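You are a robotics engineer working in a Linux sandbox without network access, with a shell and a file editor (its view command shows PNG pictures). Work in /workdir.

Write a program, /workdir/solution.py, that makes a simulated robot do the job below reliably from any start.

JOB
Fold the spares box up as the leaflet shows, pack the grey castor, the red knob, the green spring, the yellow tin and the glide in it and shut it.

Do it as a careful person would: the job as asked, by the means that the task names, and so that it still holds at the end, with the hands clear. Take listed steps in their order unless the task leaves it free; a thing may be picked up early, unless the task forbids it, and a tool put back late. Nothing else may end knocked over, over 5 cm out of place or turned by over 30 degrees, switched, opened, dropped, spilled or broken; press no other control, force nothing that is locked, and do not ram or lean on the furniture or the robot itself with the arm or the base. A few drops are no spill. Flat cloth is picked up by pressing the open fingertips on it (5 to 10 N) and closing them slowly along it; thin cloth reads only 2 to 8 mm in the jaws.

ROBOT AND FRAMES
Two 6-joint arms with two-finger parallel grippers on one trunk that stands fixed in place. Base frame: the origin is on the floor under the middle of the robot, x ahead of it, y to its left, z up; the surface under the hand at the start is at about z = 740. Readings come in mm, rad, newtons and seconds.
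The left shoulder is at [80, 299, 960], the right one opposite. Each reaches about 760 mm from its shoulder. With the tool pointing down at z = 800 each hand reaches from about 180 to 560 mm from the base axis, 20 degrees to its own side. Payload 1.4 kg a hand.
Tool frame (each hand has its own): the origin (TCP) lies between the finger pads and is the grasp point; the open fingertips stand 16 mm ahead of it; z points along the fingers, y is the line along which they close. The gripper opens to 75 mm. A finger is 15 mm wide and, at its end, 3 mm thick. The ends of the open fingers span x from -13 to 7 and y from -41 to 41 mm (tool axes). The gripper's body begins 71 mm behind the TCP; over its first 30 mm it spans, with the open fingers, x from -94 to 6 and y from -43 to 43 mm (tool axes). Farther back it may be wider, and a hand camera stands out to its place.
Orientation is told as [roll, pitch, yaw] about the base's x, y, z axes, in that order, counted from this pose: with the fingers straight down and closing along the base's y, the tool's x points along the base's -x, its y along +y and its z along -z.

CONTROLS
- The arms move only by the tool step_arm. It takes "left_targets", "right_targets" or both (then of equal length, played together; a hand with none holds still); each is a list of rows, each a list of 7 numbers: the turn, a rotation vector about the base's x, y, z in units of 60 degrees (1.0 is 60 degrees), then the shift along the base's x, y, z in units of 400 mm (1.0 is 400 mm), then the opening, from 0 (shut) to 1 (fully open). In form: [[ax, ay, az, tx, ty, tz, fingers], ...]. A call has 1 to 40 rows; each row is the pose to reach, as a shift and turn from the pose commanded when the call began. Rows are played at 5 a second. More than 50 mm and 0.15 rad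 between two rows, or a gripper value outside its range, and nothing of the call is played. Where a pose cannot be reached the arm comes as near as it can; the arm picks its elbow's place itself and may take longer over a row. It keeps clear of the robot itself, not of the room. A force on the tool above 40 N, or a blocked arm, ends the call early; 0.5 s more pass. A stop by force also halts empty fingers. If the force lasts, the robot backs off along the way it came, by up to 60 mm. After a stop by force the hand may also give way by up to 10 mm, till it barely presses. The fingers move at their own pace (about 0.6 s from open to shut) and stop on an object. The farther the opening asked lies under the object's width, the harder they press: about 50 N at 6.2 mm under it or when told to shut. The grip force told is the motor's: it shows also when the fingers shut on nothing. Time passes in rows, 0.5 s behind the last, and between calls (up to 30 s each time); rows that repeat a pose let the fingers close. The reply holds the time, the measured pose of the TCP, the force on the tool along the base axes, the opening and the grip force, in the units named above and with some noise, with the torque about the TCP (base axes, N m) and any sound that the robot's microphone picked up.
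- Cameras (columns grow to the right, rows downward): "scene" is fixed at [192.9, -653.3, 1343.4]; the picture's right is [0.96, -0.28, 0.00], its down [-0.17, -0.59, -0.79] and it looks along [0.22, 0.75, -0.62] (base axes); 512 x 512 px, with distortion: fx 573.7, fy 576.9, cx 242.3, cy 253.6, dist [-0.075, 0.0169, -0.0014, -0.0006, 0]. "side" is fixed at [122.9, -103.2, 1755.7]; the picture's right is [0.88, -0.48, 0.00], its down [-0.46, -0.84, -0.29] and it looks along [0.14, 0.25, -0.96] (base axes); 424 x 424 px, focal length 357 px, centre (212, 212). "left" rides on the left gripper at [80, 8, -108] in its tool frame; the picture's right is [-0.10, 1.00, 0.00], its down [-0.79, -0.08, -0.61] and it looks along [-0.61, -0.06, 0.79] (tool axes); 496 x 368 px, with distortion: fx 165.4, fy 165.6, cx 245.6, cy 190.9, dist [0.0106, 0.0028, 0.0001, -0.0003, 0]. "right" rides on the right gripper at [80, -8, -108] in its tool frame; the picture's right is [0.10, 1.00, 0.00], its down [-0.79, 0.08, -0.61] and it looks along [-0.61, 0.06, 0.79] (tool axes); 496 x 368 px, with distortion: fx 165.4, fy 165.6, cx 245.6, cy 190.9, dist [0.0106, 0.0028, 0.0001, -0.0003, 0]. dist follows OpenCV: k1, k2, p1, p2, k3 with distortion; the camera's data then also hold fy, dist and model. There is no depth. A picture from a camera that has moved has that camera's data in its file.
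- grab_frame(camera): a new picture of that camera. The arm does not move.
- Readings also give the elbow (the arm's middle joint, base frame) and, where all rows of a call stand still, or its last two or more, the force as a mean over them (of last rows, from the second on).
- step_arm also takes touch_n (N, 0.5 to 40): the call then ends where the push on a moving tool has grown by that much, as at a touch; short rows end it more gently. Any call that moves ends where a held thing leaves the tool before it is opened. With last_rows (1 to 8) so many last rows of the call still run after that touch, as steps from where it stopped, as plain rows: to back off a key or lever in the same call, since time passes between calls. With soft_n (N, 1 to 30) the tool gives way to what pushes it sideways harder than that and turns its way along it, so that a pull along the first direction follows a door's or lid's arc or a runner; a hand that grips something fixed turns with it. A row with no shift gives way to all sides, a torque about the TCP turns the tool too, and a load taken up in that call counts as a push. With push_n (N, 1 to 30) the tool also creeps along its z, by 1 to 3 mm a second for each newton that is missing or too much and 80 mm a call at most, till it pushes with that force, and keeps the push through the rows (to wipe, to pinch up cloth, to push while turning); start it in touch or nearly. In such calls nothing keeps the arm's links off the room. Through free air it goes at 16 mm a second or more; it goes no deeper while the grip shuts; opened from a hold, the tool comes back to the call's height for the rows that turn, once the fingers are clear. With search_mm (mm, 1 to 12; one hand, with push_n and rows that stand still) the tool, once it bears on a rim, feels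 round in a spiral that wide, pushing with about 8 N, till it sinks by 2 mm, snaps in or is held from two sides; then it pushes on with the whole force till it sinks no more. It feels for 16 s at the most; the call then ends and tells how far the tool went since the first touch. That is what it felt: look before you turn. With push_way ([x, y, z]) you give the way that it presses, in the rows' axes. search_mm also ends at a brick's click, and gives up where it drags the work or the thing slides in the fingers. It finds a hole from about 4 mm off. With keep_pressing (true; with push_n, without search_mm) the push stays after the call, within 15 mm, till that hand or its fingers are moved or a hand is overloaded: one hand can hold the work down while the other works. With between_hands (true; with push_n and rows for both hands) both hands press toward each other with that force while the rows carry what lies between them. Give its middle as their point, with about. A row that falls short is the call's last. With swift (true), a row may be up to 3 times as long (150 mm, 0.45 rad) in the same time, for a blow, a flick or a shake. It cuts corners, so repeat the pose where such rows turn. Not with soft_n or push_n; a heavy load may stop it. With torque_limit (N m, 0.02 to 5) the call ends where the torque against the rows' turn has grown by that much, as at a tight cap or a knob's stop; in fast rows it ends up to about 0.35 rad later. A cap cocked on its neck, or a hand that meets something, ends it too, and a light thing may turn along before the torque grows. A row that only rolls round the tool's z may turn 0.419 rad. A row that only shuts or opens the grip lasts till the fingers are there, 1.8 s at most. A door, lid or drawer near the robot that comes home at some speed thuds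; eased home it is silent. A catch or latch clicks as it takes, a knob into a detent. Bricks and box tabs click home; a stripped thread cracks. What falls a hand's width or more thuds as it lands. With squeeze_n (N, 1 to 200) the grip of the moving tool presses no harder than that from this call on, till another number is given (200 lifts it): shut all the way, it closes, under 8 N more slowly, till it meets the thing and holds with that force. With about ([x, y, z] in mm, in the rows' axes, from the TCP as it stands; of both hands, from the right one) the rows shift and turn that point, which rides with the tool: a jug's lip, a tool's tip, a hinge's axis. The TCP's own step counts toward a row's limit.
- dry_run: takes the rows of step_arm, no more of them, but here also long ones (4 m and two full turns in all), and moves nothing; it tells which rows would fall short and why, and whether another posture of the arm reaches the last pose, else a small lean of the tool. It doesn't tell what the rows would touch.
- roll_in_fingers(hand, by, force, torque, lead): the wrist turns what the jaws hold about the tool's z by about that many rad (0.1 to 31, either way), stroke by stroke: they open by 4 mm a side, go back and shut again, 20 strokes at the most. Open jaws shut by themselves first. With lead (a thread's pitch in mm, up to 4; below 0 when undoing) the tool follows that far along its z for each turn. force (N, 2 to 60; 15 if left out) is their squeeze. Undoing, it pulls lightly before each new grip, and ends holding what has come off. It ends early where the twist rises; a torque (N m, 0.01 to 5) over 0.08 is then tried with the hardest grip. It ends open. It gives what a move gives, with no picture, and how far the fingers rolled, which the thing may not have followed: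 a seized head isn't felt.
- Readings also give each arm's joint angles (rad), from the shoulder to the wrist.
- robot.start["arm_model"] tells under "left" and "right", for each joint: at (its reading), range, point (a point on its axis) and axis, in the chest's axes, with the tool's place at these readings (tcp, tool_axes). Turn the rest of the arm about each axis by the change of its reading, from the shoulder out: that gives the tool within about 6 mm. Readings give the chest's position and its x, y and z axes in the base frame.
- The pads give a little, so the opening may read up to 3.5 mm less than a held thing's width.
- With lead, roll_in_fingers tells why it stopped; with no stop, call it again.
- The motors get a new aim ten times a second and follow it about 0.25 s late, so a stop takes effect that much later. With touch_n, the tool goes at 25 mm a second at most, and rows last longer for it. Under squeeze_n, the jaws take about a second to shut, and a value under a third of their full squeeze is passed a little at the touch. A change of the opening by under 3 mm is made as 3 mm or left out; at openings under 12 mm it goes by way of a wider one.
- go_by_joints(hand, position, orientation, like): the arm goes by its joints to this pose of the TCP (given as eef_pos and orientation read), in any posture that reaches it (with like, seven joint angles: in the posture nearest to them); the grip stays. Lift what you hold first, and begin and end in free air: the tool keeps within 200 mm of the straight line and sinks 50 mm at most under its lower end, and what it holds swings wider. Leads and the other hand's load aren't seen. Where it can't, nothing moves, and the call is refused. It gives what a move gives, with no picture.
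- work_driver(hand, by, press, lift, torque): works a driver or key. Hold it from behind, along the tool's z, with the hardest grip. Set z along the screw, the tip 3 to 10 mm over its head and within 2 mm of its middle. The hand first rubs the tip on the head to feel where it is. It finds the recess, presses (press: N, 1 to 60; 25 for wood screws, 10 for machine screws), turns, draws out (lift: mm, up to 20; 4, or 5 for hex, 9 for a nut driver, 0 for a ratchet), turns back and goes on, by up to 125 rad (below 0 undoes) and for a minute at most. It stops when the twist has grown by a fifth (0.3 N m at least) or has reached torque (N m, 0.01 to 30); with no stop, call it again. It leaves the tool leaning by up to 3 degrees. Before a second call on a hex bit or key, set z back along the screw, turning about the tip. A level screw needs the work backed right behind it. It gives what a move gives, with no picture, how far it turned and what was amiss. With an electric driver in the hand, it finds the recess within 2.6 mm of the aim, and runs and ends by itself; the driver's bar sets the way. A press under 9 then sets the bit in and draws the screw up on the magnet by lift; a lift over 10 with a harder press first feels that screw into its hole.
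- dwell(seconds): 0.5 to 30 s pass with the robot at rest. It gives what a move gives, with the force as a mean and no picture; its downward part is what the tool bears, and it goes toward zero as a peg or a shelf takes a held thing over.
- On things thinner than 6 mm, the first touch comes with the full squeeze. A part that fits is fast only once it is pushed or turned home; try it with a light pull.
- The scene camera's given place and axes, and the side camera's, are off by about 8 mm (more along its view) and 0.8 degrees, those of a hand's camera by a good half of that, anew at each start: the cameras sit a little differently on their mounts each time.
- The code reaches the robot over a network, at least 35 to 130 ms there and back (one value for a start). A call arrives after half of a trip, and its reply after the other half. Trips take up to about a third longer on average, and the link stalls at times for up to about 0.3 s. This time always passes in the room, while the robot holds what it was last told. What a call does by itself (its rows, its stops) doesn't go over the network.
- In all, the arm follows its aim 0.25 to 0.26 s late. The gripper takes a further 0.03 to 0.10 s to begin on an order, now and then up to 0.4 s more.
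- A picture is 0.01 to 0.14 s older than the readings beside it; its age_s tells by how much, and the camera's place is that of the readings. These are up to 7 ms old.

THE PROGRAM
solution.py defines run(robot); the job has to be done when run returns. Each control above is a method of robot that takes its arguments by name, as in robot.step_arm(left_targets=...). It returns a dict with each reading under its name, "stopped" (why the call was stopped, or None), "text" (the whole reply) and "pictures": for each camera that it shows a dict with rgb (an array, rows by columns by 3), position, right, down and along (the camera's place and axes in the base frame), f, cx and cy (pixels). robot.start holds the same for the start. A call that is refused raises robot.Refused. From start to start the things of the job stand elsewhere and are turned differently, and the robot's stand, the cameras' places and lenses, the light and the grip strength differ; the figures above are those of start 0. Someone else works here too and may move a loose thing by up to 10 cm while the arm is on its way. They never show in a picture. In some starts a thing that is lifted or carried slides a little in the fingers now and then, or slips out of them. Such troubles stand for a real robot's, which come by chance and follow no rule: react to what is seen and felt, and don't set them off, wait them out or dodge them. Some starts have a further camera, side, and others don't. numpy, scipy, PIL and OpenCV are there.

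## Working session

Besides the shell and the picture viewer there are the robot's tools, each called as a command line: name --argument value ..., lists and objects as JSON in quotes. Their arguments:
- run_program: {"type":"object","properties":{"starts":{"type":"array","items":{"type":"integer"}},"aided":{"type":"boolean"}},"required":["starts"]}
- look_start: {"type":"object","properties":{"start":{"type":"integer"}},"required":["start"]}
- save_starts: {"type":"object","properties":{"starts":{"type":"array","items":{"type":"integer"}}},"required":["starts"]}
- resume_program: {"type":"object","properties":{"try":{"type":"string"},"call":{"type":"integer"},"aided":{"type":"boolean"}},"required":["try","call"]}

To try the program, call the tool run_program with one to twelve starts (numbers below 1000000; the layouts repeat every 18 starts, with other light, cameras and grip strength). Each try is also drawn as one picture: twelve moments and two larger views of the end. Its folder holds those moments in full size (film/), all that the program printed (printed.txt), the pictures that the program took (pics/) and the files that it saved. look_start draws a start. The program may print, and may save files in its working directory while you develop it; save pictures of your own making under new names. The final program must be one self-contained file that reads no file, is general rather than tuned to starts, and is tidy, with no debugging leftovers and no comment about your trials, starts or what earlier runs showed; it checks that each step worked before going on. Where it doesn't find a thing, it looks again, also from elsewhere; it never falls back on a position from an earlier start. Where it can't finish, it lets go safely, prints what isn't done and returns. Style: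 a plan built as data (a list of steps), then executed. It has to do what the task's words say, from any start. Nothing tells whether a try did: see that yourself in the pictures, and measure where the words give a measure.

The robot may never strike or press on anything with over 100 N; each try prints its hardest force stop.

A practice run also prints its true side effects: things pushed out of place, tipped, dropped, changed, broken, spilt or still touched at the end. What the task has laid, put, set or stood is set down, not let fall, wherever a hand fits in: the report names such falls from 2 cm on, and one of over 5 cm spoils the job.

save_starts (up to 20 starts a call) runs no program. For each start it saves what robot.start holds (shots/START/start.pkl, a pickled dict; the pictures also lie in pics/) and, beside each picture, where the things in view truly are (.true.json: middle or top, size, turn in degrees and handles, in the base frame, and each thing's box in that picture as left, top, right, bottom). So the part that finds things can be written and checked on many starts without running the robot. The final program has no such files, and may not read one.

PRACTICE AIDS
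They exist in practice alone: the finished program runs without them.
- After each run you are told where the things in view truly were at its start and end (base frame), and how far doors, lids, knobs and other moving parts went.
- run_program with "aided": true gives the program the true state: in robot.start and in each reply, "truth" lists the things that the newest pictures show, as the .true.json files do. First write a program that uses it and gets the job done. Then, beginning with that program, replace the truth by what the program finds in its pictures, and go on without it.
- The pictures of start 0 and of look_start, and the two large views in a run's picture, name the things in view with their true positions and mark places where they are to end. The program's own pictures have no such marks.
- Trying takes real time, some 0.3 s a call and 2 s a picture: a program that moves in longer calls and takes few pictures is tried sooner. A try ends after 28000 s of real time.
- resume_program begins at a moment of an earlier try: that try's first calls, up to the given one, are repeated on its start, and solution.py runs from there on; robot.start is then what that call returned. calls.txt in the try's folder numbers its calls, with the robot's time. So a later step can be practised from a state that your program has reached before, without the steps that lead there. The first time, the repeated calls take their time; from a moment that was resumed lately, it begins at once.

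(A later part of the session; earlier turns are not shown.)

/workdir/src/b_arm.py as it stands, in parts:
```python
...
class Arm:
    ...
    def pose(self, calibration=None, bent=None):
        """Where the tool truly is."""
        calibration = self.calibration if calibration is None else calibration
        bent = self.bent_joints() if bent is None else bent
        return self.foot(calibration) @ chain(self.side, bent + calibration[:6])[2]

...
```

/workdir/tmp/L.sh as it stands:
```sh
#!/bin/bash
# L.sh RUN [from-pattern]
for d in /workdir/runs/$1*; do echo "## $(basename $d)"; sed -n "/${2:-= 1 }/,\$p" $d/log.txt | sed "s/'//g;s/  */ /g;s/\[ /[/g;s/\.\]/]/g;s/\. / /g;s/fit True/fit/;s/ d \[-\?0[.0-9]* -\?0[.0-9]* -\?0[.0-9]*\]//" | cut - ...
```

View /workdir/tmp/m.jpg

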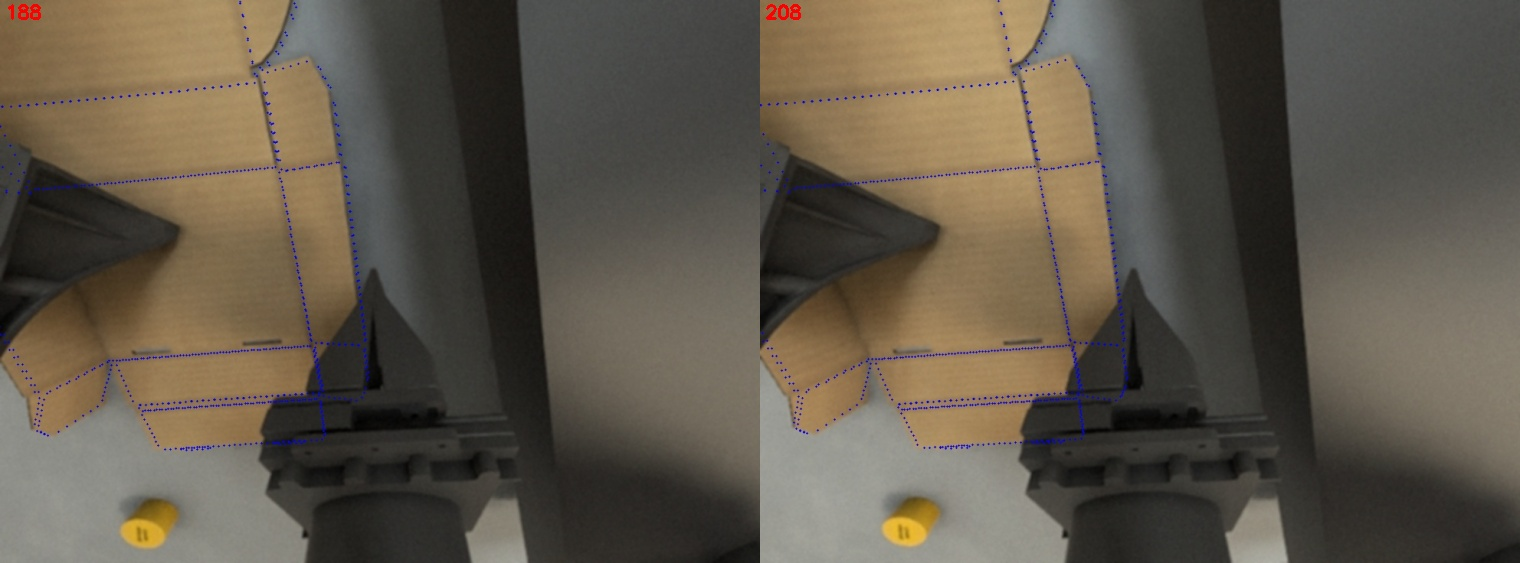

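```bash
cd /workdir; cat > tmp/K.sh <<'E'
#!/bin/bash
# K.sh RUN from to width : key lines
bash /workdir/tmp/L.sh $1 "= $2 " 400 | sed "/===== $3 /q" | grep -v -E '^[0-9]+ (view|fit \[|slide \[.*plan|score|load|plan_c|choose set|room 1 |[0-9]+ s[0-9])' | sed -E 's/ [0-9.]+s$//; s/\[[a-z_]+:[0-9]+,.*\]$//; s/the commanded pose.*//; s/ real=.*//' | cut -c1-${4:-140}
E
bash tmp/K.sh 062_start32 1 2; bash tmp/K.sh 062_start19 3 9
```

```text
## 062_start32
24 ===== 1 fold the far side wall up t=44
24 choose cracking 0.08 left [0 1 0 47] None
28 touch [-80 0 4] plan [-80 0 3] w75.0 [0 0 -8] F [-1 1 -10] 
29 gripped [-81 0 4] plan [-80 0 3] w70.8 [4 0 -19] F [5 -3 -20] 
30 tipped [-77 1 1] plan [-80 0 3] w50.0 [8 0 -18] F [4 -1 -17] 
37 B 264 21 -162.0 Lside=18
39 T 268 21 -162.0 Lside=18
39 choose folding_over 1.34 left [0 0 -12 -20] [-5 30 -90 0 -28]
42 hold [3 31 8] plan [-5 30 6] w0.0 [0 0 -11] F [-2 -3 -19] 
54 *driven [-120 3 35] plan [-129 2 32] w0.0 [10 0 2] F [6 -1 1] 268 21 -162.0 Lside=74
54 drive 18 -> 61 of 61 9 calls
68 *driven [-71 2 15] plan [-67 1 21] w0.0 [9 0 -17] F [8 4 -16] 268 21 -162.0 Lbe=-74 Lfe=-74 Lside=160
68 drive 27 -> 153 of 153 14 calls
78 B 266 22 -162.0 Lbe=-36 Lfe=-34 Lside=88
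80 T 268 21 -162.0 Lbe=-35 Lside=87
80 ===== 2 fold the near side wall up t=162
## 062_start19
226 ===== 3 lift the edge of the front t=490
226 choose cracking 0.25 right [-12 -1 0 47] None
229 touch [-12 -119 6] plan [-12 -119 3] w74.5 [0 0 -8] F [-3 0 -11] 
230 gripped [-12 -121 5] plan [-12 -119 3] w68.2 [0 4 -19] F [-1 4 -23] 
231 tipped [-14 -121 1] plan [-12 -119 3] w50.0 [0 8 -18] F [2 7 -15] 
238 B 369 -19 19.3 Lbe=-36 Lfe=-30 Lside=118 Rbe=-36 Rfe=-35 Rside=91 inner=4 top=5
240 T 363 -19 19.0 Lbe=-24 Lside=88 Rbe=-35 Rside=89
240 ===== 4 turn the far front ear in t=522
240 choose turning_ear 2.2 right [14 180 0 0] [0 40 0 0 -28]
243 hold [-5 46 5] plan [0 40 4] w0.0 [0 0 -11] F [-1 -5 -17] 
247 ear [120 -105 39] plan [120 -107 39] w2.1 [0 0 0] F [0 -1 -2] 
248 ear [67 -48 39] plan [65 -47 39] w2.1 [1 1 0] F [-4 1 2] 
250 B 369 -19 19.4 Lbe=-36 Lfe=-30 Lside=118 Rbe=-36 Rfe=68 Rside=91 inner=4 top=6
254 T 364 -20 19.0 inner=2 Lbe=-24 Lside=88 Rbe=-35 Rfe=69 Rside=90 top=9
254 choose turning_ear 3.23 right [20 180 -12 -9] [0 105 45 0 -28]
257 hold [-5 110 7] plan [0 105 6] w0.0 [0 0 -11] F [0 -6 -19] 
261 ear [60 -91 33] plan [59 -89 33] w3.8 [0 0 0] F [1 -1 -4] 
262 ear [71 -42 31] plan [84 -34 33] w2.1 [2 1 0] F [7 2 0] 
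263 ear more [71 -42 31] plan [84 -34 33] w2.1 [3 1 0] F [0 1 -1] 
264 ear more [72 -43 31] plan [84 -34 33] w2.1 [4 1 0] F [5 2 0] 
266 B 369 -20 19.4 Lbe=-36 Lfe=-30 Lside=118 Rbe=-36 Rfe=75 Rside=91 inner=4 top=5
270 T 360 -25 17.0 inner=2 Lbe=-24 Rbe=-35 Rfe=92 Rside=90 top=9
270 choose turning_ear 3.23 right [20 180 -12 -9] [0 105 45 0 -28]
273 hold [-7 110 7] plan [0 105 6] w0.0 [0 0 -11] F [0 -4 -16] 
276 fit False [276] [0.46]
276 TROUBLE the box is not where it was 
288 B 366 -24 17.2 Lbe=-36 Lfe=-30 Lside=118 Rbe=-36 Rfe=76 Rside=91 inner=5 top=6
290 T 360 -25 17.0 Lbe=-24 Lfe=-21 Lside=88 top=9
290 choose turning_ear 3.24 right [20 180 -12 -9] [0 105 45 0 -28]
293 hold [-8 110 7] plan [0 105 6] w0.0 [0 0 -11] F [1 -5 -16] 
297 ear [57 -84 33] plan [57 -83 33] w3.8 [0 0 0] F [2 -1 -4] 
298 ear [71 -42 32] plan [84 -34 33] w2.1 [2 1 0] F [3 2 -2] 
299 ear more [71 -41 31] plan [84 -34 33] w2.1 [3 1 0] F [2 -1 -1] 
300 ear more [71 -42 31] plan [84 -34 33] w2.1 [4 1 0] F [7 2 0] 
302 B 366 -24 17.2 Lbe=-36 Lfe=-30 Lside=118 Rbe=-36 Rfe=75 Rside=91 inner=5 top=5
306 T 355 -27 15.0 front=1 inner=2 Lbe=-24 Rbe=-35 Rfe=91 Rside=90 top=9
306 choose turning_ear 3.24 right [20 180 -12 -9] [0 105 45 0 -28]
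309 hold [-6 110 7] plan [0 105 6] w0.0 [0 0 -11] F [0 -5 -18] 
313 ear [55 -86 31] plan [57 -84 33] w3.8 [0 0 0] F [2 0 -4] 
314 ear [70 -41 30] plan [84 -34 33] w2.1 [2 1 0] F [5 2 0] 
315 ear more [71 -41 29] plan [84 -34 33] w2.1 [3 1 0] F [3 1 -1] 
316 ear more [71 -41 29] plan [84 -34 33] w2.1 [4 1 0] F [6 2 1] 
318 B 362 -28 14.9 Lbe=-36 Lfe=-30 Lside=118 Rbe=-36 Rfe=76 Rside=91 inner=5 top=5
322 T 351 -31 13.0 inner=2 Lbe=-24 Rbe=-35 Rfe=91 Rside=90 top=9
322 FAILED
322 ===== 5 turn the far back ear in t=688
322 slide [362 -28 15] [385 25 7]
322 choose holding 0.0 right [0 -35 90 0 0] [0 215 45 0 0]
344 B 378 13 10.0 Lbe=-36 Lfe=-30 Lside=118 Rbe=-36 Rfe=75 Rside=91 inner=5 top=5
346 T 371 10 10.0 inner=2 Lfe=-21 Rbe=-35
346 room 9 362,-28,15:4.3 405,-15,14:inf 385,-15,7:3.6 385,-15,14:inf 385,25,7:3.3 378,13,10:3.3
346 choose turning_ear 3.76 left [20 180 -12 9] [0 -105 -45 0 28]
349 hold [-4 -107 8] plan [0 -105 6] w0.0 [0 0 -11] F [2 2 -15] 
353 ear [123 104 35] plan [121 106 33] w2.1 [0 0 0] F [3 -2 -2] 
354 ear [82 39 34] plan [84 34 33] w3.1 [2 -1 0] F [2 0 0] 
355 ear more [81 39 34] plan [84 34 33] w3.1 [3 -1 0] F [3 -2 1] 
356 ear more [82 39 34] plan [84 34 33] w3.1 [4 -1 0] F [4 0 1] 
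358 B 378 13 10.0 Lbe=-36 Lfe=-30 Lside=117 Rbe=90 Rfe=75 Rside=91 inner=5 top=5
362 T 370 10 10.0 inner=2 Lfe=-21 Lside=88 Rbe=93 Rfe=91 Rside=91 top=9
362 ===== 6 turn the near front ear in t=788
362 room 26 378,13,10:inf 405,-15,14:inf 385,-15,7:inf 365,25,0:inf 365,-15,14:inf** 378,13,10:inf**
362 choose turning_ear 1.0 right [20 180 0 0] [0 0 -45 0 -28]
365 hold [-4 4 7] plan [0 0 5] w0.0 [0 0 -11] F [-1 -2 -17] 
369 ear [-117 -109 32] plan [-117 -109 33] w2.1 [0 0 0] F [0 -1 -2] 
370 ear [-62 -97 32] plan [-63 -97 33] w2.1 [1 1 0] F [0 -1 3] 
372 B 376 12 10.1 Lbe=-36 Lfe=23 Lside=117 Rbe=90 Rfe=75 Rside=91 inner=5 top=5
376 T 370 10 10.0 inner=2 Lfe=24 Lside=89 Rbe=93 Rfe=91 Rside=91 top=9
376 room 26 376,12,10:inf 405,-15,14:inf 385,-15,7:inf 365,25,0:inf 365,-15,14:inf** 376,12,10:inf**
376 choose turning_ear inf
376 TROUBLE no room for the hands 
388 B 376 12 10.3 Lbe=-36 Lfe=-12 Lside=117 Rbe=90 Rfe=75 Rside=91 inner=5 top=5
390 T 370 10 10.0 inner=2 Lbe=-23 Lfe=24 Lside=89 Rfe=91 Rside=91 top=9
390 room 26 376,12,10:inf 405,-15,14:inf 385,-15,7:inf 365,25,0:inf 365,-15,14:inf** 376,12,10:inf**
390 choose turning_ear 0.43 right [20 0 -24 0] [0 0 0 0 0]
390 route left None
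394 hold [-4 2 4] plan [0 0 3] w0.0 [0 0 -11] F [1 -1 -13] 
398 ear [-107 -114 31] plan [-105 -114 33] w0.0 [0 0 0] F [1 0 0] 
398 TROUBLE the left front ear is not in the fingers 
410 B 375 12 10.3 Lbe=-36 Lfe=-3 Lside=117 Rbe=91 Rfe=76 Rside=91 inner=5 top=5
412 T 370 10 10.0 Lbe=-23 Rbe=93 Rside=91
412 room 26 375,12,10:inf 405,-15,14:inf 385,-15,7:inf 365,25,0:inf 365,-15,14:inf** 375,12,10:inf**
412 choose turning_ear 0.37 right [20 0 -24 0] [0 0 0 0 0]
415 hold [-5 1 4] plan [0 0 3] w0.0 [0 0 -11] F [0 0 -14] 
419 ear [-76 -114 50] plan [-99 -114 33] w0.0 [0 0 0] F [0 6 -11] 
419 TROUBLE the left front ear is not in the fingers 
432 B 376 13 10.3 Lbe=-36 Lside=118 Rbe=91 Rfe=76 Rside=91 inner=5 top=5
434 T 370 10 10.0 Lbe=-23 Lfe=27 Lside=89 Rbe=93 Rfe=91 Rside=91 top=9
434 room 26 376,13,10:inf 405,-15,14:inf 385,-15,7:inf 365,25,0:inf 365,-15,14:inf** 376,13,10:inf**
434 choose turning_ear 0.36 right [20 0 -24 0] [0 0 0 0 0]
434 route left None
438 hold [-3 2 4] plan [0 0 3] w0.0 [0 0 -11] F [-1 -1 -13] 
442 ear [-75 -113 50] plan [-98 -114 33] w0.0 [0 0 0] F [0 7 -12] 
442 TROUBLE the left front ear is not in the fingers 
454 B 376 12 10.3 Lbe=-36 Lside=118 Rbe=92 Rfe=76 Rside=91 inner=4 top=6
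456 T 370 10 10.0 Lbe=-23 Lfe=27 Lside=89 Rbe=93 Rfe=91 Rside=91 top=9
456 FAILED
456 ===== 7 turn the near back ear in t=1135
456 room 26 376,12,10:inf 405,-15,14:inf 385,-15,7:inf 365,25,0:inf 365,-15,14:inf** 376,12,10:inf**
456 choose turning_ear 0.84 left [20 180 0 0] [0 0 45 0 28]
459 hold [-6 -1 8] plan [0 0 5] w0.0 [0 0 -11] F [1 2 -15] 
463 ear [-121 106 35] plan [-121 107 33] w2.4 [0 0 0] F [0 1 -2] 
464 ear [-63 96 35] plan [-63 97 33] w2.1 [1 -1 0] F [0 1 2] 
466 B 376 12 10.3 Lbe=23 Lside=118 Rbe=92 Rfe=76 Rside=91 inner=4 top=6
470 T 369 10 10.0 Lbe=25 Lfe=27 Lside=89 Rbe=93 Rfe=91 Rside=91 top=9
470 room 26 376,12,10:inf 405,-15,14:inf 385,-15,7:inf 365,25,0:inf 365,-15,14:inf** 376,12,10:inf**
470 choose turning_ear inf
470 TROUBLE no room for the hands 
482 B 375 13 10.2 Lbe=-3 Lside=118 Rbe=92 Rfe=76 Rside=91 inner=4 top=6
484 T 369 10 10.0 Lbe=25 Rbe=93 Rfe=91 Rside=91
484 room 26 375,13,10:inf 405,-15,14:inf 385,-15,7:inf 365,25,0:inf 365,-15,14:inf** 375,13,10:inf**
484 choose turning_ear 0.78 left [20 180 -12 0] [0 0 45 0 28]
484 route right None
488 hold [-5 -2 8] plan [0 0 5] w0.0 [0 0 -11] F [-2 2 -16] 
492 ear [-78 112 50] plan [-98 114 33] w0.0 [0 0 0] F [-3 -4 -14] 
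492 TROUBLE the left back ear is not in the fingers 
504 B 375 13 10.2 Lfe=-2 Lside=118 Rbe=92 Rfe=76 Rside=91 inner=5 top=6
506 T 369 10 10.0 Lbe=23 Lfe=27 Lside=89 Rbe=93 Rfe=91 Rside=91 top=9
506 room 26 375,13,10:inf 405,-15,14:inf 385,-15,7:inf 365,25,0:inf 365,-15,14:inf** 375,13,10:inf**
506 choose turning_ear 0.77 left [20 180 -24 0] [0 0 45 0 28]
509 hold [-5 -2 8] plan [0 0 5] w0.0 [0 0 -11] F [0 1 -15] 
513 !! stopped in row 7 (left hand): the force on the tool passed its limit at 40 N (the readings (left, array([0, 1, 2]), [0.7, 0.12, 0.0, 
513 TROUBLE a move was cut short: stopped in row 7 (left hand): the force on the t 
525 B 375 10 12.7 Lbe=-4 Lfe=-2 Lside=118 Rbe=92 Rfe=76 Rside=91 inner=5 top=5
527 T 370 9 13.0 Lbe=21 Lfe=27 Lside=89 Rbe=93 Rfe=91 Rside=91
527 room 26 375,10,13:inf 405,-15,14:inf 385,-15,7:inf 365,-15,14:inf 385,-55,22:inf* 375,10,13:inf**
527 choose turning_ear 0.79 left [20 180 -12 0] [0 0 45 0 28]
530 hold [14 18 31] plan [0 0 5] w0.0 [0 0 -11] F [0 -1 -2] 
534 ear [-81 112 49] plan [-99 114 33] w0.0 [0 0 0] F [1 -5 -20] 
534 TROUBLE the left back ear is not in the fingers 
546 fit False [543, 546] [0.59, 0.24]
546 fit False [543, 546] [0.59, 0.24]
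554 B 376 9 13.0 Lfe=-2 Lside=118 Rbe=93 Rfe=76 Rside=91 inner=5 top=6
556 T 371 8 13.0 Lbe=21 Rbe=93 Rside=91
556 FAILED
556 ===== 8 raise the front and roll the inner wall in till its tabs click t=1488
556 choose rolling_front 0.97 right [0 1 0] [0 15 0 0 -28]
559 hold [-9 16 5] plan [0 15 4] w0.0 [0 0 -11] F [3 -5 -19] 
566 *sunk [29 -32 42] plan [0 -61 5] w35.7 [0 0 -8] F [1 -1 -1] 371 7 13.0 Lbe=21 Lfe=27 Lside=89 Rbe=80 Rfe=91 Rside=92 top=9
569 *sunk [21 -38 29] plan [0 -61 5] w35.7 [0 0 -13] F [6 2 -2] 371 7 13.0 Lbe=21 Lfe=27 Lside=89 Rbe=80 Rfe=91 Rside=92 top=9
572 *sunk [15 -41 16] plan [0 -61 5] w35.7 [0 0 -18] F [0 -1 -1] 371 7 13.0 Lbe=21 Lfe=27 Lside=89 Rbe=79 Rfe=91 Rside=92 top=9
575 *rolled [41 -42 60] plan [0 -75 7] w0.0 [0 0 0] F [-4 -1 1] 371 7 13.0 inner=2 Lbe=21 Lside=89 Rbe=79 Rfe=91 Rside=92 top=9
582 !! None [right hand out of reach, approached as far as the arm can: row 35 (row 35: joint 4 at its end (1 is at the shoulder); short by 
582 B 376 9 13.0 Lfe=-2 Lside=118 Rbe=93 Rfe=76 Rside=91 front=90 inner=90 top=90
584 T 370 5 13.0 inner=2 Lfe=27 Lside=89 Rbe=77 Rfe=91 Rside=91 top=9
584 TROUBLE a move was cut short: out of reach 
597 B 375 7 13.1 Lfe=-2 Lside=118 Rbe=93 Rfe=76 Rside=91 inner=5 top=8
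599 T 370 5 13.0 Lbe=21 Rbe=77 Rfe=91 Rside=91
599 choose rolling_front 0.97 right [0 1 0] [0 15 0 0 -28]
602 hold [-9 17 5] plan [0 15 4] w0.0 [0 0 -11] F [1 -5 -18] 
609 *sunk [-3 -60 5] plan [0 -61 5] w36.0 [0 0 -8] F [-2 0 -11] 370 5 13.0 front=90 inner=51 Lbe=21 Lfe=90 Lside=90 Rbe=63 Rfe=91 top=98
612 *rolled [-3 -74 4] plan [0 -74 7] w8.4 [0 0 0] F [-1 -1 1] 370 5 13.0 front=90 inner=110 Lbe=21 Lfe=90 Lside=90 Rbe=63 Rfe=90 top=70
621 B 375 7 13.1 Lfe=-2 Lside=118 Rbe=93 Rfe=77 Rside=91 front=88 inner=90 top=90
623 T 370 5 13.0 front=90 inner=101 Lbe=21 Lfe=90 Lside=90 Rbe=75 Rfe=90 Rside=91 top=78
623 choose holding 0.0 right [0 -71 90 0 0] None
626 !! None [heard: click, click]
628 *pressed [-5 -72 58] plan [0 -71 56] w0.0 [0 0 -19] F [0 -1 -25] 370 5 13.0 front=90 inner=88 Lbe=21 Lside=90 Rbe=75 Rside=91 top=91
634 B 375 7 13.1 Lfe=-2 Lside=118 Rbe=93 Rfe=77 Rside=91 front=88 inner=90 top=90
636 T 370 5 13.0 front=90 inner=88 Lbe=21 Lside=90 Rbe=75 Rside=91 top=91
636 ===== 9 fold the far wing up t=1665
```

```bash
cd /workdir; bash tmp/K.sh 062_start19 9 18 130 | grep -v -E ' (touch|hold|sight) ' | sed -E 's/ (Lbe|Lfe|Lside|Rbe|Rfe|Rside|front|inner|top)=-?[0-9]+//g' | head -90
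```

```text
## 062_start19
636 ===== 9 fold the far wing up t=1665
636 choose cracking 0.07 left [217 1 0 47] None
640 gripped [69 216 4] plan [67 217 3] w66.1 [-4 0 -19] F [-3 1 -21] 
641 tipped [65 216 -2] plan [67 217 3] w46.9 [-8 0 -18] F [-7 0 -16] 
649 B 373 6 13.4 Rwing=24
651 T 368 4 14.0
651 choose folding_over 2.54 left [226.8 30 0 -20 ] [-30 142 -45 0 0]
668 *driven [49 222 12] plan [68 225 21] w0.0 [-6 0 -8] F [-4 0 -6] 368 4 14.0 Rwing=172
668 drive 25 -> 169 of 169 10 calls
677 B 373 6 13.5 Rwing=92
679 T 368 4 14.0 Rwing=92
679 ===== 10 fold the near wing up t=1774
679 slide [373 6 14] [405 -15 0]
679 choose holding 0.01 right [0 -35 90 0 0] [0 215 45 0 0]
702 B 401 -12 4.4 Rwing=92
704 T 396 -13 5.0 Rwing=92
704 room 3 373,6,14:inf 405,-15,0:2.3 401,-12,4:3.4
704 choose cracking 0.23 left [-217 -1 0 47] None
708 gripped [-71 216 4] plan [-67 217 3] w64.0 [4 0 -19] F [4 0 -24] 
709 tipped [-71 217 1] plan [-67 217 3] w49.3 [8 0 -18] F [7 -1 -12] 
716 B 400 -13 4.4 Lwing=11 Rwing=93
718 T 395 -14 5.0
718 choose folding_over 3.43 right [-217 -90 0 -20] [30 260 0 0 -28]
733 *driven [-112 212 37] plan [-121 213 31] w0.0 [11 0 -1] F [6 -2 -4] 406 -16 7.0 Lwing=68 Rwing=92 Rside
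733 drive 11 -> 61 of 61 9 calls
747 *driven [-70 220 11] plan [-65 218 10] w0.0 [4 0 -16] F [2 -1 -20] 407 -16 7.0 Lwing=172 Rwing=92 Rside
747 drive 27 -> 163 of 169 14 calls
755 fit False [752, 755] [0.49, 0.43]
755 fit False [752, 755] [0.46, 0.44]
763 B 412 -15 6.6 Lwing=100 Rwing=93
765 T 407 -17 7.0 Lwing=100 Rwing=92
765 ===== 11 fold the flap up t=1928
765 choose cracking 0.36 left [31.7 1 0 47 ] None
770 gripped [-36 249 4] plan [-32 247 3] w68.2 [0 -4 -19] F [0 -3 -23] 
771 tipped [-38 249 0] plan [-32 247 3] w47.9 [0 -8 -18] F [2 -9 -14] 
778 B 410 -14 6.4 Lwing=100 Rwing=93 flap=27
780 T 407 -17 7.0 Lwing=100 flap=26
780 choose folding_over 1.51 left [31.7 -90 -24 0 ] [-60 160 -45 0 0]
792 *driven [-38 263 28] plan [-35 275 29] w0.0 [0 -9 0] F [-2 -5 0] 407 -17 7.0 Lwing=100 flap=116 Rwing=9
792 drive 27 -> 108 of 108 6 calls
800 B 412 -16 6.7 Lwing=100 Rwing=93 flap=57
802 T 407 -17 7.0 Lwing=100 flap=58 Rwing=92
802 ===== 12 raise the back wall t=2002
802 choose lifting_lid 1.07 left [-1 220 1 -30 0.5] [0 15 45 0 28]
804 fit False [804] [0.46]
804 TROUBLE the box is not where it was 
816 B 412 -15 6.8 Lwing=100 Rwing=93 flap=57
818 T 407 -17 7.0 Lwing=100
818 choose lifting_lid 1.07 left [-1 220 1 -30 0.5] [0 15 45 0 28]
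820 fit False [820] [0.47]
820 TROUBLE the box is not where it was 
832 B 412 -15 6.7 Lwing=100 Rwing=93 flap=57
834 T 407 -17 7.0 Lwing=100
834 choose lifting_lid 1.07 left [-1 220 1 -30 0.5] [0 15 45 0 28]
836 fit False [836] [0.47]
836 TROUBLE the box is not where it was 
848 B 412 -16 6.7 Lwing=100 Rwing=93 flap=57
850 T 407 -17 7.0 Lwing=100
850 choose lifting_lid 1.07 left [-1 220 1 -30 0.5] [0 15 45 0 28]
850 route right None
853 fit False [853] [0.42]
853 TROUBLE the box is not where it was 
865 B 412 -15 6.7 Lwing=100 Rwing=93 flap=57
867 T 407 -17 7.0 Lwing=100
867 choose lifting_lid 1.06 left [-1 220 1 -30 0.5] [0 15 45 0 28]
869 fit False [869] [0.44]
869 TROUBLE the box is not where it was 
881 B 412 -16 6.7 Lwing=100 Rwing=93 flap=57
883 T 407 -17 7.0 Lwing=100
883 FAILED
883 ===== 13 pack the grey castor t=2181
888 TROUBLE the grey castor has moved 
901 B 411 -16 6.5 Lwing=100 Rwing=93 flap=57
903 T 407 -17 7.0 Lwing=100 flap=58 Rwing=92
920 TROUBLE the grey castor has moved 
933 B 411 -16 6.4 Lwing=100 Rwing=93 flap=57
935 T 407 -17 7.0 flap=58
947 TIMEUP
955 END 407 -17 7.0 Lwing=100 flap=58 Rwing=92
```

```bash
cd /workdir; bash tmp/K.sh 062_start21 3 10 150 | grep -v -E ' (touch|sight|choose turning_ear) ' | head -120
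```

```text
## 062_start21
171 ===== 3 lift the edge of the front t=341
171 choose cracking 0.21 right [-12 -1 0 47] None
175 gripped [-12 -122 6] plan [-12 -119 3] w68.3 [0 4 -19] F [-2 6 -21] 
176 tipped [-15 -120 1] plan [-12 -119 3] w49.6 [0 8 -18] F [3 7 -14] 
183 B 399 -52 -2.4 Lbe=-36 Lfe=-36 Lside=88 Rbe=-8 Rfe=-9 Rside=85 inner=6 top=10
185 T 392 -54 -3.0 Lbe=-36 Lfe=-36 Lside=87 Rbe=-9 Rside=83
185 ===== 4 turn the far front ear in t=371
188 hold [-7 42 8] plan [0 40 6] w0.0 [0 0 -11] F [3 -4 -16] 
192 ear [103 -112 38] plan [103 -114 39] w2.0 [0 0 0] F [-1 -1 -3] 
193 ear [82 -39 38] plan [84 -34 39] w2.0 [2 1 0] F [-4 1 0] 
194 ear more [82 -39 38] plan [84 -34 39] w2.0 [3 1 0] F [-3 0 2] 
195 ear more [82 -40 38] plan [84 -34 39] w2.0 [4 1 0] F [-3 1 1] 
197 B 400 -53 -2.4 Lbe=-36 Lfe=-36 Lside=88 Rbe=-8 Rfe=89 Rside=85 inner=6 top=10
201 T 392 -54 -3.0 Lbe=-36 Lside=87 Rbe=-9 Rfe=92 Rside=84 top=16
201 ===== 5 turn the far back ear in t=408
201 route right None
205 hold [-8 -5 7] plan [0 0 5] w0.0 [0 0 -11] F [3 3 -19] 
209 ear [103 112 32] plan [103 114 33] w2.0 [0 0 0] F [1 -1 -3] 
210 ear [64 96 32] plan [63 97 33] w2.0 [-1 -1 0] F [-4 1 2] 
212 B 400 -53 -2.6 Lbe=-36 Lfe=-36 Lside=88 Rbe=23 Rfe=89 Rside=85 inner=6 top=10
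216 T 392 -54 -3.0 Lfe=-36 Lside=87 Rbe=26 Rfe=92 Rside=84 top=16
219 hold [-55 -45 8] plan [-50 -40 6] w0.0 [0 0 -11] F [2 4 -17] 
223 ear [84 112 32] plan [80 111 33] w2.0 [0 0 0] F [-1 0 -2] 
224 ear [73 49 29] plan [84 34 33] w2.4 [2 -1 0] F [6 -4 0] 
225 ear more [72 49 28] plan [84 34 33] w2.4 [3 -1 0] F [2 -1 0] 
226 ear more [72 49 28] plan [84 34 33] w2.4 [4 -1 0] F [6 -2 1] 
228 B 400 -52 -2.7 Lbe=-36 Lfe=-36 Lside=88 Rbe=72 Rfe=89 Rside=85 inner=6 top=10
232 T 392 -47 2.0 Lfe=-36 Lside=87 Rbe=89 Rfe=92 Rside=84 top=16
235 hold [-7 -42 7] plan [0 -40 5] w0.0 [0 0 -11] F [5 6 -19] 
239 ear [57 89 31] plan [58 86 33] w3.1 [0 0 0] F [1 0 -2] 
240 ear [71 46 26] plan [84 34 33] w2.4 [2 -1 0] F [5 -3 1] 
241 ear more [71 46 25] plan [84 34 33] w2.4 [3 -1 0] F [0 1 1] 
242 ear more [71 46 25] plan [84 34 33] w2.4 [4 -1 0] F [7 -3 3] 
244 B 400 -45 2.1 Lbe=-36 Lfe=-36 Lside=88 Rbe=72 Rfe=90 Rside=85 inner=6 top=10
248 T 390 -42 8.0 Lfe=-36 Lside=87 Rbe=91 Rfe=92 Rside=81 top=16
250 fit False [250] [0.26]
250 TROUBLE the box is not where it was 
262 B 398 -39 8.5 Lbe=-36 Lfe=-36 Lside=88 Rbe=73 Rfe=90 Rside=85 inner=6 top=10
264 T 390 -42 8.0 Lbe=-36 Lfe=-36 Lside=87 Rfe=92 top=16
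267 hold [-5 -42 7] plan [0 -40 5] w0.0 [0 0 -11] F [3 5 -16] 
271 ear [56 85 40] plan [57 84 39] w2.4 [0 0 0] F [0 -2 -2] 
272 ear [81 35 34] plan [84 34 39] w2.0 [2 -1 0] F [-3 5 2] 
274 B 398 -39 8.4 Lbe=-36 Lfe=-36 Lside=88 Rbe=90 Rfe=90 Rside=85 inner=6 top=10
278 T 391 -37 11.0 Lfe=-36 Lside=87 Rbe=93 Rfe=92 Rside=84 top=16
278 ===== 6 turn the near front ear in t=571
281 hold [-7 45 7] plan [0 40 5] w0.0 [0 0 -11] F [0 -2 -18] 
285 ear [-122 -108 33] plan [-121 -106 33] w2.0 [0 0 0] F [0 -1 -2] 
286 ear [-63 -97 33] plan [-63 -97 33] w2.0 [1 1 0] F [-1 0 1] 
288 B 397 -36 10.6 Lbe=-36 Lfe=23 Lside=88 Rbe=91 Rfe=90 Rside=85 inner=6 top=10
292 T 390 -37 11.0 inner=1 Lbe=-36 Lfe=17 Lside=88 Rbe=93 Rside=84 top=16
295 hold [-7 46 7] plan [0 40 5] w0.0 [0 0 -11] F [1 -3 -16] 
300 ear [-80 -111 38] plan [-81 -111 39] w2.0 [0 0 0] F [0 0 -1] 
301 ear [-83 -32 38] plan [-84 -34 39] w2.0 [-2 1 0] F [-4 -2 2] 
303 B 397 -38 10.9 Lbe=-36 Lfe=93 Lside=88 Rbe=91 Rfe=91 Rside=85 inner=6 top=10
307 T 390 -38 11.0 inner=1 Lbe=-36 Lfe=89 Lside=88 Rbe=93 Rside=84 top=16
307 ===== 7 turn the near back ear in t=636
307 route right None
311 hold [-5 -2 8] plan [0 0 5] w0.0 [0 0 -11] F [2 1 -15] 
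315 ear [-121 107 32] plan [-121 106 33] w2.0 [0 0 0] F [1 1 -3] 
316 ear [-61 97 33] plan [-63 97 33] w2.0 [1 -1 0] F [3 -4 0] 
318 B 398 -36 10.8 Lbe=23 Lfe=93 Lside=88 Rbe=91 Rfe=91 Rside=85 inner=6 top=10
322 T 390 -37 11.0 Lbe=18 Lfe=89 Lside=88 Rbe=93 Rfe=92 Rside=84 top=16
325 hold [-7 -107 6] plan [0 -105 4] w0.0 [0 0 -11] F [2 3 -13] 
329 ear [-81 110 33] plan [-80 111 33] w2.0 [0 0 0] F [-1 -2 -2] 
330 ear [-85 32 32] plan [-84 34 33] w2.0 [-2 -1 0] F [-3 7 0] 
332 B 397 -34 10.7 Lbe=93 Lfe=93 Lside=88 Rbe=91 Rfe=91 Rside=85 inner=6 top=10
336 T 390 -37 11.0 inner=1 Lbe=88 Lfe=89 Lside=88 Rbe=93 Rfe=92 top=16
336 ===== 8 raise the front and roll the inner wall in till its tabs click t=706
336 choose rolling_front 1.23 right [0 1 0] [0 55 45 0 -28]
339 hold [-5 61 9] plan [0 55 6] w0.0 [0 0 -11] F [1 -5 -18] 
346 *sunk [-3 -57 55] plan [0 -61 5] w36.0 [0 0 -8] F [2 -1 -29] 390 -38 11.0 front=90 inner=10 Lbe=88 Lfe=91 Lside=89 Rbe=93 Rfe=97 top=81
349 *sunk [-5 -58 52] plan [0 -61 5] w36.0 [0 0 -13] F [1 -2 -34] 390 -38 11.0 front=90 inner=9 Lbe=88 Lfe=90 Lside=89 Rbe=93 Rfe=97 top=81
350 !! stopped in row 3 (right hand): the arm was blocked (hand on something outside); the comman (right, array([1, 1, 4]), [0.49, 0.82, 0.0, 1.35, 1.
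350 TROUBLE a move was cut short: stopped in row 3 (right hand): the arm was block 
362 fit False [359, 362] [0.41, 0.23]
362 B 386 -5 10.9 Lbe=93 Lfe=93 Lside=88 Rbe=91 Rfe=91 Rside=85 front=48 inner=15 top=39
364 T 379 -9 11.0 front=50 inner=3 Lbe=88 Lfe=89 Lside=88 Rfe=92 top=47
364 choose rolling_front 1.03 right [0 1 0] [-25 15 45 0 -28]
364 route left None
368 hold [-27 21 8] plan [-25 15 6] w0.0 [0 0 -11] F [0 -7 -22] 
374 *sunk [-1 -60 4] plan [0 -61 5] w37.1 [0 0 -8] F [-3 0 -14] 379 -10 11.0 front=90 inner=50 Lbe=88 Lfe=90 Lside=90 Rbe=93 Rfe=92 top=98
377 *rolled [0 -74 3] plan [0 -74 7] w8.5 [0 0 0] F [-4 -1 -1] 379 -10 11.0 front=90 inner=110 Lbe=88 Lfe=90 Lside=90 Rbe=93 Rfe=90 top=70
385 B 386 -7 11.0 Lbe=93 Lfe=93 Lside=88 Rbe=93 Rfe=90 Rside=85 front=90 inner=90 top=90
387 T 379 -9 11.0 front=90 inner=108 Lbe=88 Lfe=90 Lside=90 Rbe=93 top=70
387 choose holding 0.0 right [0 -71 90 0 0] None
392 *pressed [1 -70 59] plan [0 -71 56] w0.0 [0 0 -19] F [3 -1 -28] 379 -9 11.0 front=90 inner=107 Lbe=88 Lside=90 Rbe=93 Rside=88 top=70
393 choose holding 0.0 right [-50 -71 90 0 0] None
398 *pressed [-47 -70 58] plan [-50 -71 56] w0.0 [0 0 -19] F [2 -1 -28] 379 -10 11.0 front=90 inner=107 Lbe=88 Lside=90 Rbe=93 Rside=88 top=70
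399 choose holding 0.01 right [50 -71 -90 0 0] None
405 *pressed [50 -67 56] plan [50 -71 56] w0.0 [0 0 -19] F [3 2 -26] 379 -10 11.0 front=90 inner=107 Lbe=88 Lside=90 Rbe=93 Rfe=90 Rside=88 top=70
412 B 387 -7 11.0 Lbe=93 Lfe=93 Lside=88 Rbe=93 Rfe=90 Rside=85 front=89 inner=90 top=90
414 T 379 -10 11.0 front=90 inner=107 Lbe=88 Lside=90 Rbe=93 top=70
414 choose holding 0.0 right [0 -71 90 0 0] None
420 *pressed [3 -70 60] plan [0 -71 56] w0.0 [0 0 -19] F [2 0 -26] 379 -10 11.0 front=90 inner=106 Lbe=88 Lside=90 Rbe=93 Rside=88 top=71
421 choose holding 0.0 right [-50 -71 90 0 0] None
426 *pressed [-47 -67 57] plan [-50 -71 56] w0.0 [0 0 -19] F [1 -4 -29] 379 -10 11.0 front=90 inner=107 Lbe=88 Lside=90 Rbe=93 Rside=88 top=70
427 choose holding 0.01 right [50 -71 -90 0 0] None
431 !! stopped in row 14 (right hand): the force on the tool passed its limit at 40 N (the readin (right, array([0, 0, 0]), [0.45, 0.83, 0.0, 1.36, 1.
431 TROUBLE a move was cut short: stopped in row 14 (right hand): the force on the 
443 B 386 -11 10.5 Lbe=93 Lfe=93 Lside=88 Rbe=94 Rfe=90 Rside=85 front=89 inner=90 top=90
445 T 379 -13 10.0 front=90 inner=107 Lbe=88 Lside=90 Rbe=93 top=70
445 choose holding 0.0 right [0 -71 90 0 0] None
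450 *pressed [-2 -77 61] plan [0 -71 56] w0.0 [0 0 -19] F [1 0 -24] 379 -13 10.0 front=90 inner=106 Lbe=88 Lside=90 Rbe=93 Rside=88 top=71
451 choose holding 0.0 right [-50 -71 90 0 0] None
456 *pressed [-51 -76 61] plan [-50 -71 56] w0.0 [0 0 -19] F [0 0 -24] 379 -14 10.0 front=90 inner=106 Lbe=88 Lside=90 Rbe=93 Rside=88 top=71
457 choose holding 0.01 right [50 -71 -90 0 0] None
463 *pressed [47 -73 61] plan [50 -71 56] w0.0 [0 0 -19] F [1 2 -24] 379 -14 10.0 front=90 inner=105 Lbe=88 Lside=90 Rbe=93 Rside=88 top=71
469 B 386 -11 10.7 Lbe=93 Lfe=93 Lside=88 Rbe=94 Rfe=90 Rside=85 front=89 inner=90 top=90
471 T 379 -13 10.0 front=90 inner=106 Lbe=88 Lside=90 Rbe=93 top=70
471 FAILED
471 ===== 9 fold the far wing up t=996
471 choose cracking 0.05 left [217 1 0 47] None
475 gripped [65 222 4] plan [67 217 3] w72.4 [-4 0 -19] F [-6 1 -26] 
476 tipped [60 225 -2] plan [67 217 3] w49.0 [-8 0 -18] F [7 2 -26] 
484 B 395 -9 11.2 Lbe=93 Lfe=93 Lside=88 Rbe=95 Rfe=90 Rside=85 Rwing=23 front=89 inner=90 top=90
486 T 387 -11 11.0 front=52 inner=63 Lbe=88 Lfe=89 Lside=88 Rbe=93
486 choose folding_over 2.24 left [217 -60 0 0] [-60 170 135 0 0]
489 hold [-62 163 5] plan [-60 170 3] w0.0 [0 0 -11] F [3 3 -14] 
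499 *driven [143 220 3] plan [138 219 11] w0.0 [-11 0 1] F [-5 -1 -2] 387 -11 11.0 Lbe=88 Lside=88 Rbe=93 Rwing=12
```

```bash
cd /workdir; for r in 22 30 24; do bash tmp/K.sh 062_start$r 8 9 150 | grep -v -E ' (touch|sight|choose holding) ' | sed -E 's/ (Lbe|Lside|Rbe|Rside)=-?[0-9]+//g' | head -34; done
```

```text
## 062_start22
436 ===== 8 raise the front and roll the inner wall in till its tabs click t=970
436 choose rolling_front 1.07 right [0 1 0] [0 35 0 20 -28]
439 hold [-3 39 7] plan [0 35 6] w0.0 [0 0 -11] F [2 -6 -21] 
446 *sunk [-11 -53 55] plan [0 -61 5] w36.0 [0 0 -8] F [0 1 -30] 366 7 -5.0 front=90 inner=3 Lfe=91 Rfe=99 top=85
449 *sunk [-11 -54 53] plan [0 -61 5] w36.0 [0 0 -13] F [-1 0 -34] 366 7 -5.0 front=90 inner=3 Lfe=91 Rfe=99 top=91
450 !! stopped in row 3 (right hand): the arm was blocked (hand on something outside); the comman (right, array([1, -1, 3]), [0.61, 0.74, 0.0, 1.5, 0.
450 TROUBLE a move was cut short: stopped in row 3 (right hand): the arm was block 
462 fit False [459, 462] [0.55, 0.02]
462 B 369 37 -5.7 Lfe=93 Rfe=91 front=53 inner=14 top=36
464 T 360 45 -9.0 front=50 inner=3 Lfe=88 Rfe=92 top=49
464 choose rolling_front 0.89 right [0 1 0] [0 15 0 20 -28]
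464 route left None
467 fit False [467] [0.28]
467 TROUBLE the box is not where it was 
479 B 364 45 -8.9 Lfe=93 Rfe=91 front=52 inner=14 top=37
481 T 360 45 -9.0 front=50 inner=3 Lfe=88 Rfe=92 top=49
481 choose rolling_front 0.88 right [0 1 0] [0 15 0 20 -28]
481 route left None
485 hold [-8 20 7] plan [0 15 6] w0.0 [0 0 -11] F [5 -8 -24] 
489 !! stopped in row 29 (right hand): the held thing left the tool; 
489 TROUBLE a move was cut short: stopped in row 29 (right hand): the held thing l 
501 fit False [498, 501] [0.41, 0.39]
501 B 363 7 -7.0 Lfe=93 Rfe=90 front=26 inner=33 top=48
503 T 358 6 -7.0 front=41 inner=21 Lfe=88 top=43
503 choose rolling_front 1.04 right [0 1 0] [0 15 0 20 -28]
506 hold [-8 20 7] plan [0 15 6] w0.0 [0 0 -11] F [4 -7 -23] 
509 fit False [509] [0.40]
509 TROUBLE the box is not where it was 
521 B 363 8 -7.1 Lfe=93 Rfe=89 front=29 inner=32 top=47
523 T 358 6 -7.0 inner=21 Lfe=88
523 choose rolling_front 1.03 right [0 1 0] [0 15 0 20 -28]
526 hold [-7 20 7] plan [0 15 6] w0.0 [0 0 -11] F [2 -6 -23] 
529 fit False [529] [0.41]
## 062_start30
608 ===== 8 raise the front and roll the inner wall in till its tabs click t=1318
608 choose rolling_front 1.14 right [0 1 0] [-25 15 45 0 -28]
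611 hold [-28 16 7] plan [-25 15 6] w0.0 [0 0 -11] F [0 -2 -15] 
618 *sunk [1 -55 48] plan [0 -61 5] w40.1 [0 0 -8] F [1 2 -29] 419 -5 -9.0 front=90 inner=22 Lfe=90 Rfe=109 top=81
619 !! stopped in row 3 (right hand): the force on the tool passed its limit at 40 N (the reading (right, array([2, 0, 1]), [0.52, 0.95, 0.0, 1.34, 0.
619 TROUBLE a move was cut short: stopped in row 3 (right hand): the force on the 
631 fit False [628, 631] [0.02, 0.03]
631 B 371 -125 -15.5 Lfe=93 Rfe=84 front=32 inner=8 top=22
633 T 368 -125 -16.0 inner=24 Lfe=88
633 choose rolling_front 1.49 right [0 1 0] [-25 55 45 -20 -28]
633 route left None
637 hold [-30 55 8] plan [-25 55 8] w0.0 [0 0 -11] F [3 -2 -14] 
643 *sunk [2 -73 7] plan [0 -61 5] w36.5 [0 0 -8] F [1 0 -15] 367 -125 -16.0 inner=45 Lfe=100 Rfe=88 top=137
646 *rolled [2 -76 8] plan [0 -75 7] w0.0 [0 0 0] F [-4 -2 -3] 367 -125 -16.0 inner=42 Lfe=102 Rfe=82 top=139
654 B 372 -120 -15.5 Lfe=93 Rfe=84 front=82 inner=90 top=90
656 T 367 -125 -16.0 inner=43 Lfe=109
658 fit False [658] [0.36]
658 TROUBLE the box is not where it was 
670 B 372 -119 -15.6 Lfe=93 Rfe=84 front=82 inner=90 top=90
672 T 367 -125 -16.0 front=10 inner=43 top=138
675 fit False [675] [0.34]
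675 TROUBLE the box is not where it was 
687 B 372 -119 -15.5 Lfe=93 Rfe=84 front=83 inner=90 top=90
689 T 367 -125 -16.0 inner=43 Lfe=109
691 fit False [691] [0.37]
691 TROUBLE the box is not where it was 
703 B 372 -120 -15.6 Lfe=93 Rfe=84 front=82 inner=90 top=90
705 T 367 -125 -16.0 Lfe=109 Rfe=84
705 FAILED
705 ===== 9 fold the far wing up t=1526
## 062_start24
388 ===== 8 raise the front and roll the inner wall in till its tabs click t=820
388 choose rolling_front 1.21 right [0 1 0] [-25 35 0 0 -28]
391 hold [-21 39 4] plan [-25 35 4] w0.0 [0 0 -11] F [0 -4 -18] 
398 *sunk [-15 -60 4] plan [0 -61 5] w38.3 [0 0 -8] F [0 -2 -10] 409 -39 7.0 front=88 inner=52 Lfe=90 Rfe=90 top=93
401 *rolled [-15 -74 4] plan [0 -74 7] w8.4 [0 0 0] F [-4 -1 2] 409 -39 7.0 front=90 inner=110 Lfe=90 Rfe=90 top=70
409 B 406 -37 7.3 Lfe=93 Rfe=84 front=45 inner=33 top=67
411 T 409 -39 7.0 inner=62 Lfe=87
411 choose rolling_front 1.22 right [0 1 0] [-25 35 0 0 -28]
411 route left None
415 hold [-22 39 4] plan [-25 35 4] w0.0 [0 0 -11] F [1 -4 -18] 
421 *sunk [-10 -60 49] plan [0 -61 5] w40.0 [0 0 -8] F [2 1 -28] 410 -40 7.0 front=86 inner=93 Lfe=89 Rfe=121 top=17
424 *sunk [-14 -61 45] plan [0 -61 5] w40.0 [0 0 -13] F [0 2 -33] 410 -40 7.0 front=86 inner=93 Lfe=89 Rfe=121 top=18
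425 !! stopped in row 3 (right hand): the arm was blocked (hand on something outside); the comman (right, array([0, 0, 3]), [0.45, 0.84, 0.0, 1.34, 1.
425 TROUBLE a move was cut short: stopped in row 3 (right hand): the arm was block 
437 B 402 -37 6.1 Lfe=93 Rfe=84 front=50 inner=37 top=65
439 T 405 -39 6.0 Lfe=87
439 choose rolling_front 1.23 right [0 1 0] [-25 35 0 0 -28]
442 hold [-30 40 4] plan [-25 35 4] w0.0 [0 0 -11] F [1 -5 -18] 
448 *sunk [0 -62 48] plan [0 -61 5] w37.0 [0 0 -8] F [3 5 -32] 405 -39 6.0 front=91 inner=59 Lfe=127 Rfe=94 top=44
451 *sunk [-2 -62 47] plan [0 -61 5] w37.0 [0 0 -13] F [0 4 -35] 405 -39 6.0 front=91 inner=59 Lfe=127 Rfe=99 top=44
452 !! stopped in row 1 (right hand): the arm was blocked (hand on something outside); the comman (right, array([2, 1, 4]), [0.44, 0.82, 0.0, 1.37, 1.
452 TROUBLE a move was cut short: stopped in row 1 (right hand): the arm was block 
464 B 396 -34 5.2 Lfe=93 Rfe=84 front=59 inner=35 top=66
466 T 400 -37 5.0
466 choose rolling_front 1.23 right [0 1 0] [-25 35 0 0 -28]
469 hold [-28 39 4] plan [-25 35 4] w0.0 [0 0 -11] F [0 -4 -17] 
475 *sunk [3 -60 45] plan [0 -61 5] w40.3 [0 0 -8] F [1 3 -30] 400 -37 5.0 front=87 inner=92 Lfe=89 Rfe=125 top=17
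478 *sunk [1 -60 45] plan [0 -61 5] w40.0 [0 0 -13] F [0 1 -36] 400 -37 5.0 front=87 inner=93 Lfe=89 Rfe=124 top=17
479 !! stopped in row 3 (right hand): the force on the tool passed its limit at 41 N (the reading (right, array([-1, -1, 6]), [0.46, 0.8, 0.0, 1.4, 0.
479 TROUBLE a move was cut short: stopped in row 3 (right hand): the force on the 
491 B 390 -30 4.1 Lfe=93 Rfe=84 front=50 inner=40 top=65
493 T 393 -32 4.0 top=44
493 choose rolling_front 1.23 right [0 1 0] [-25 35 0 0 -28]
```

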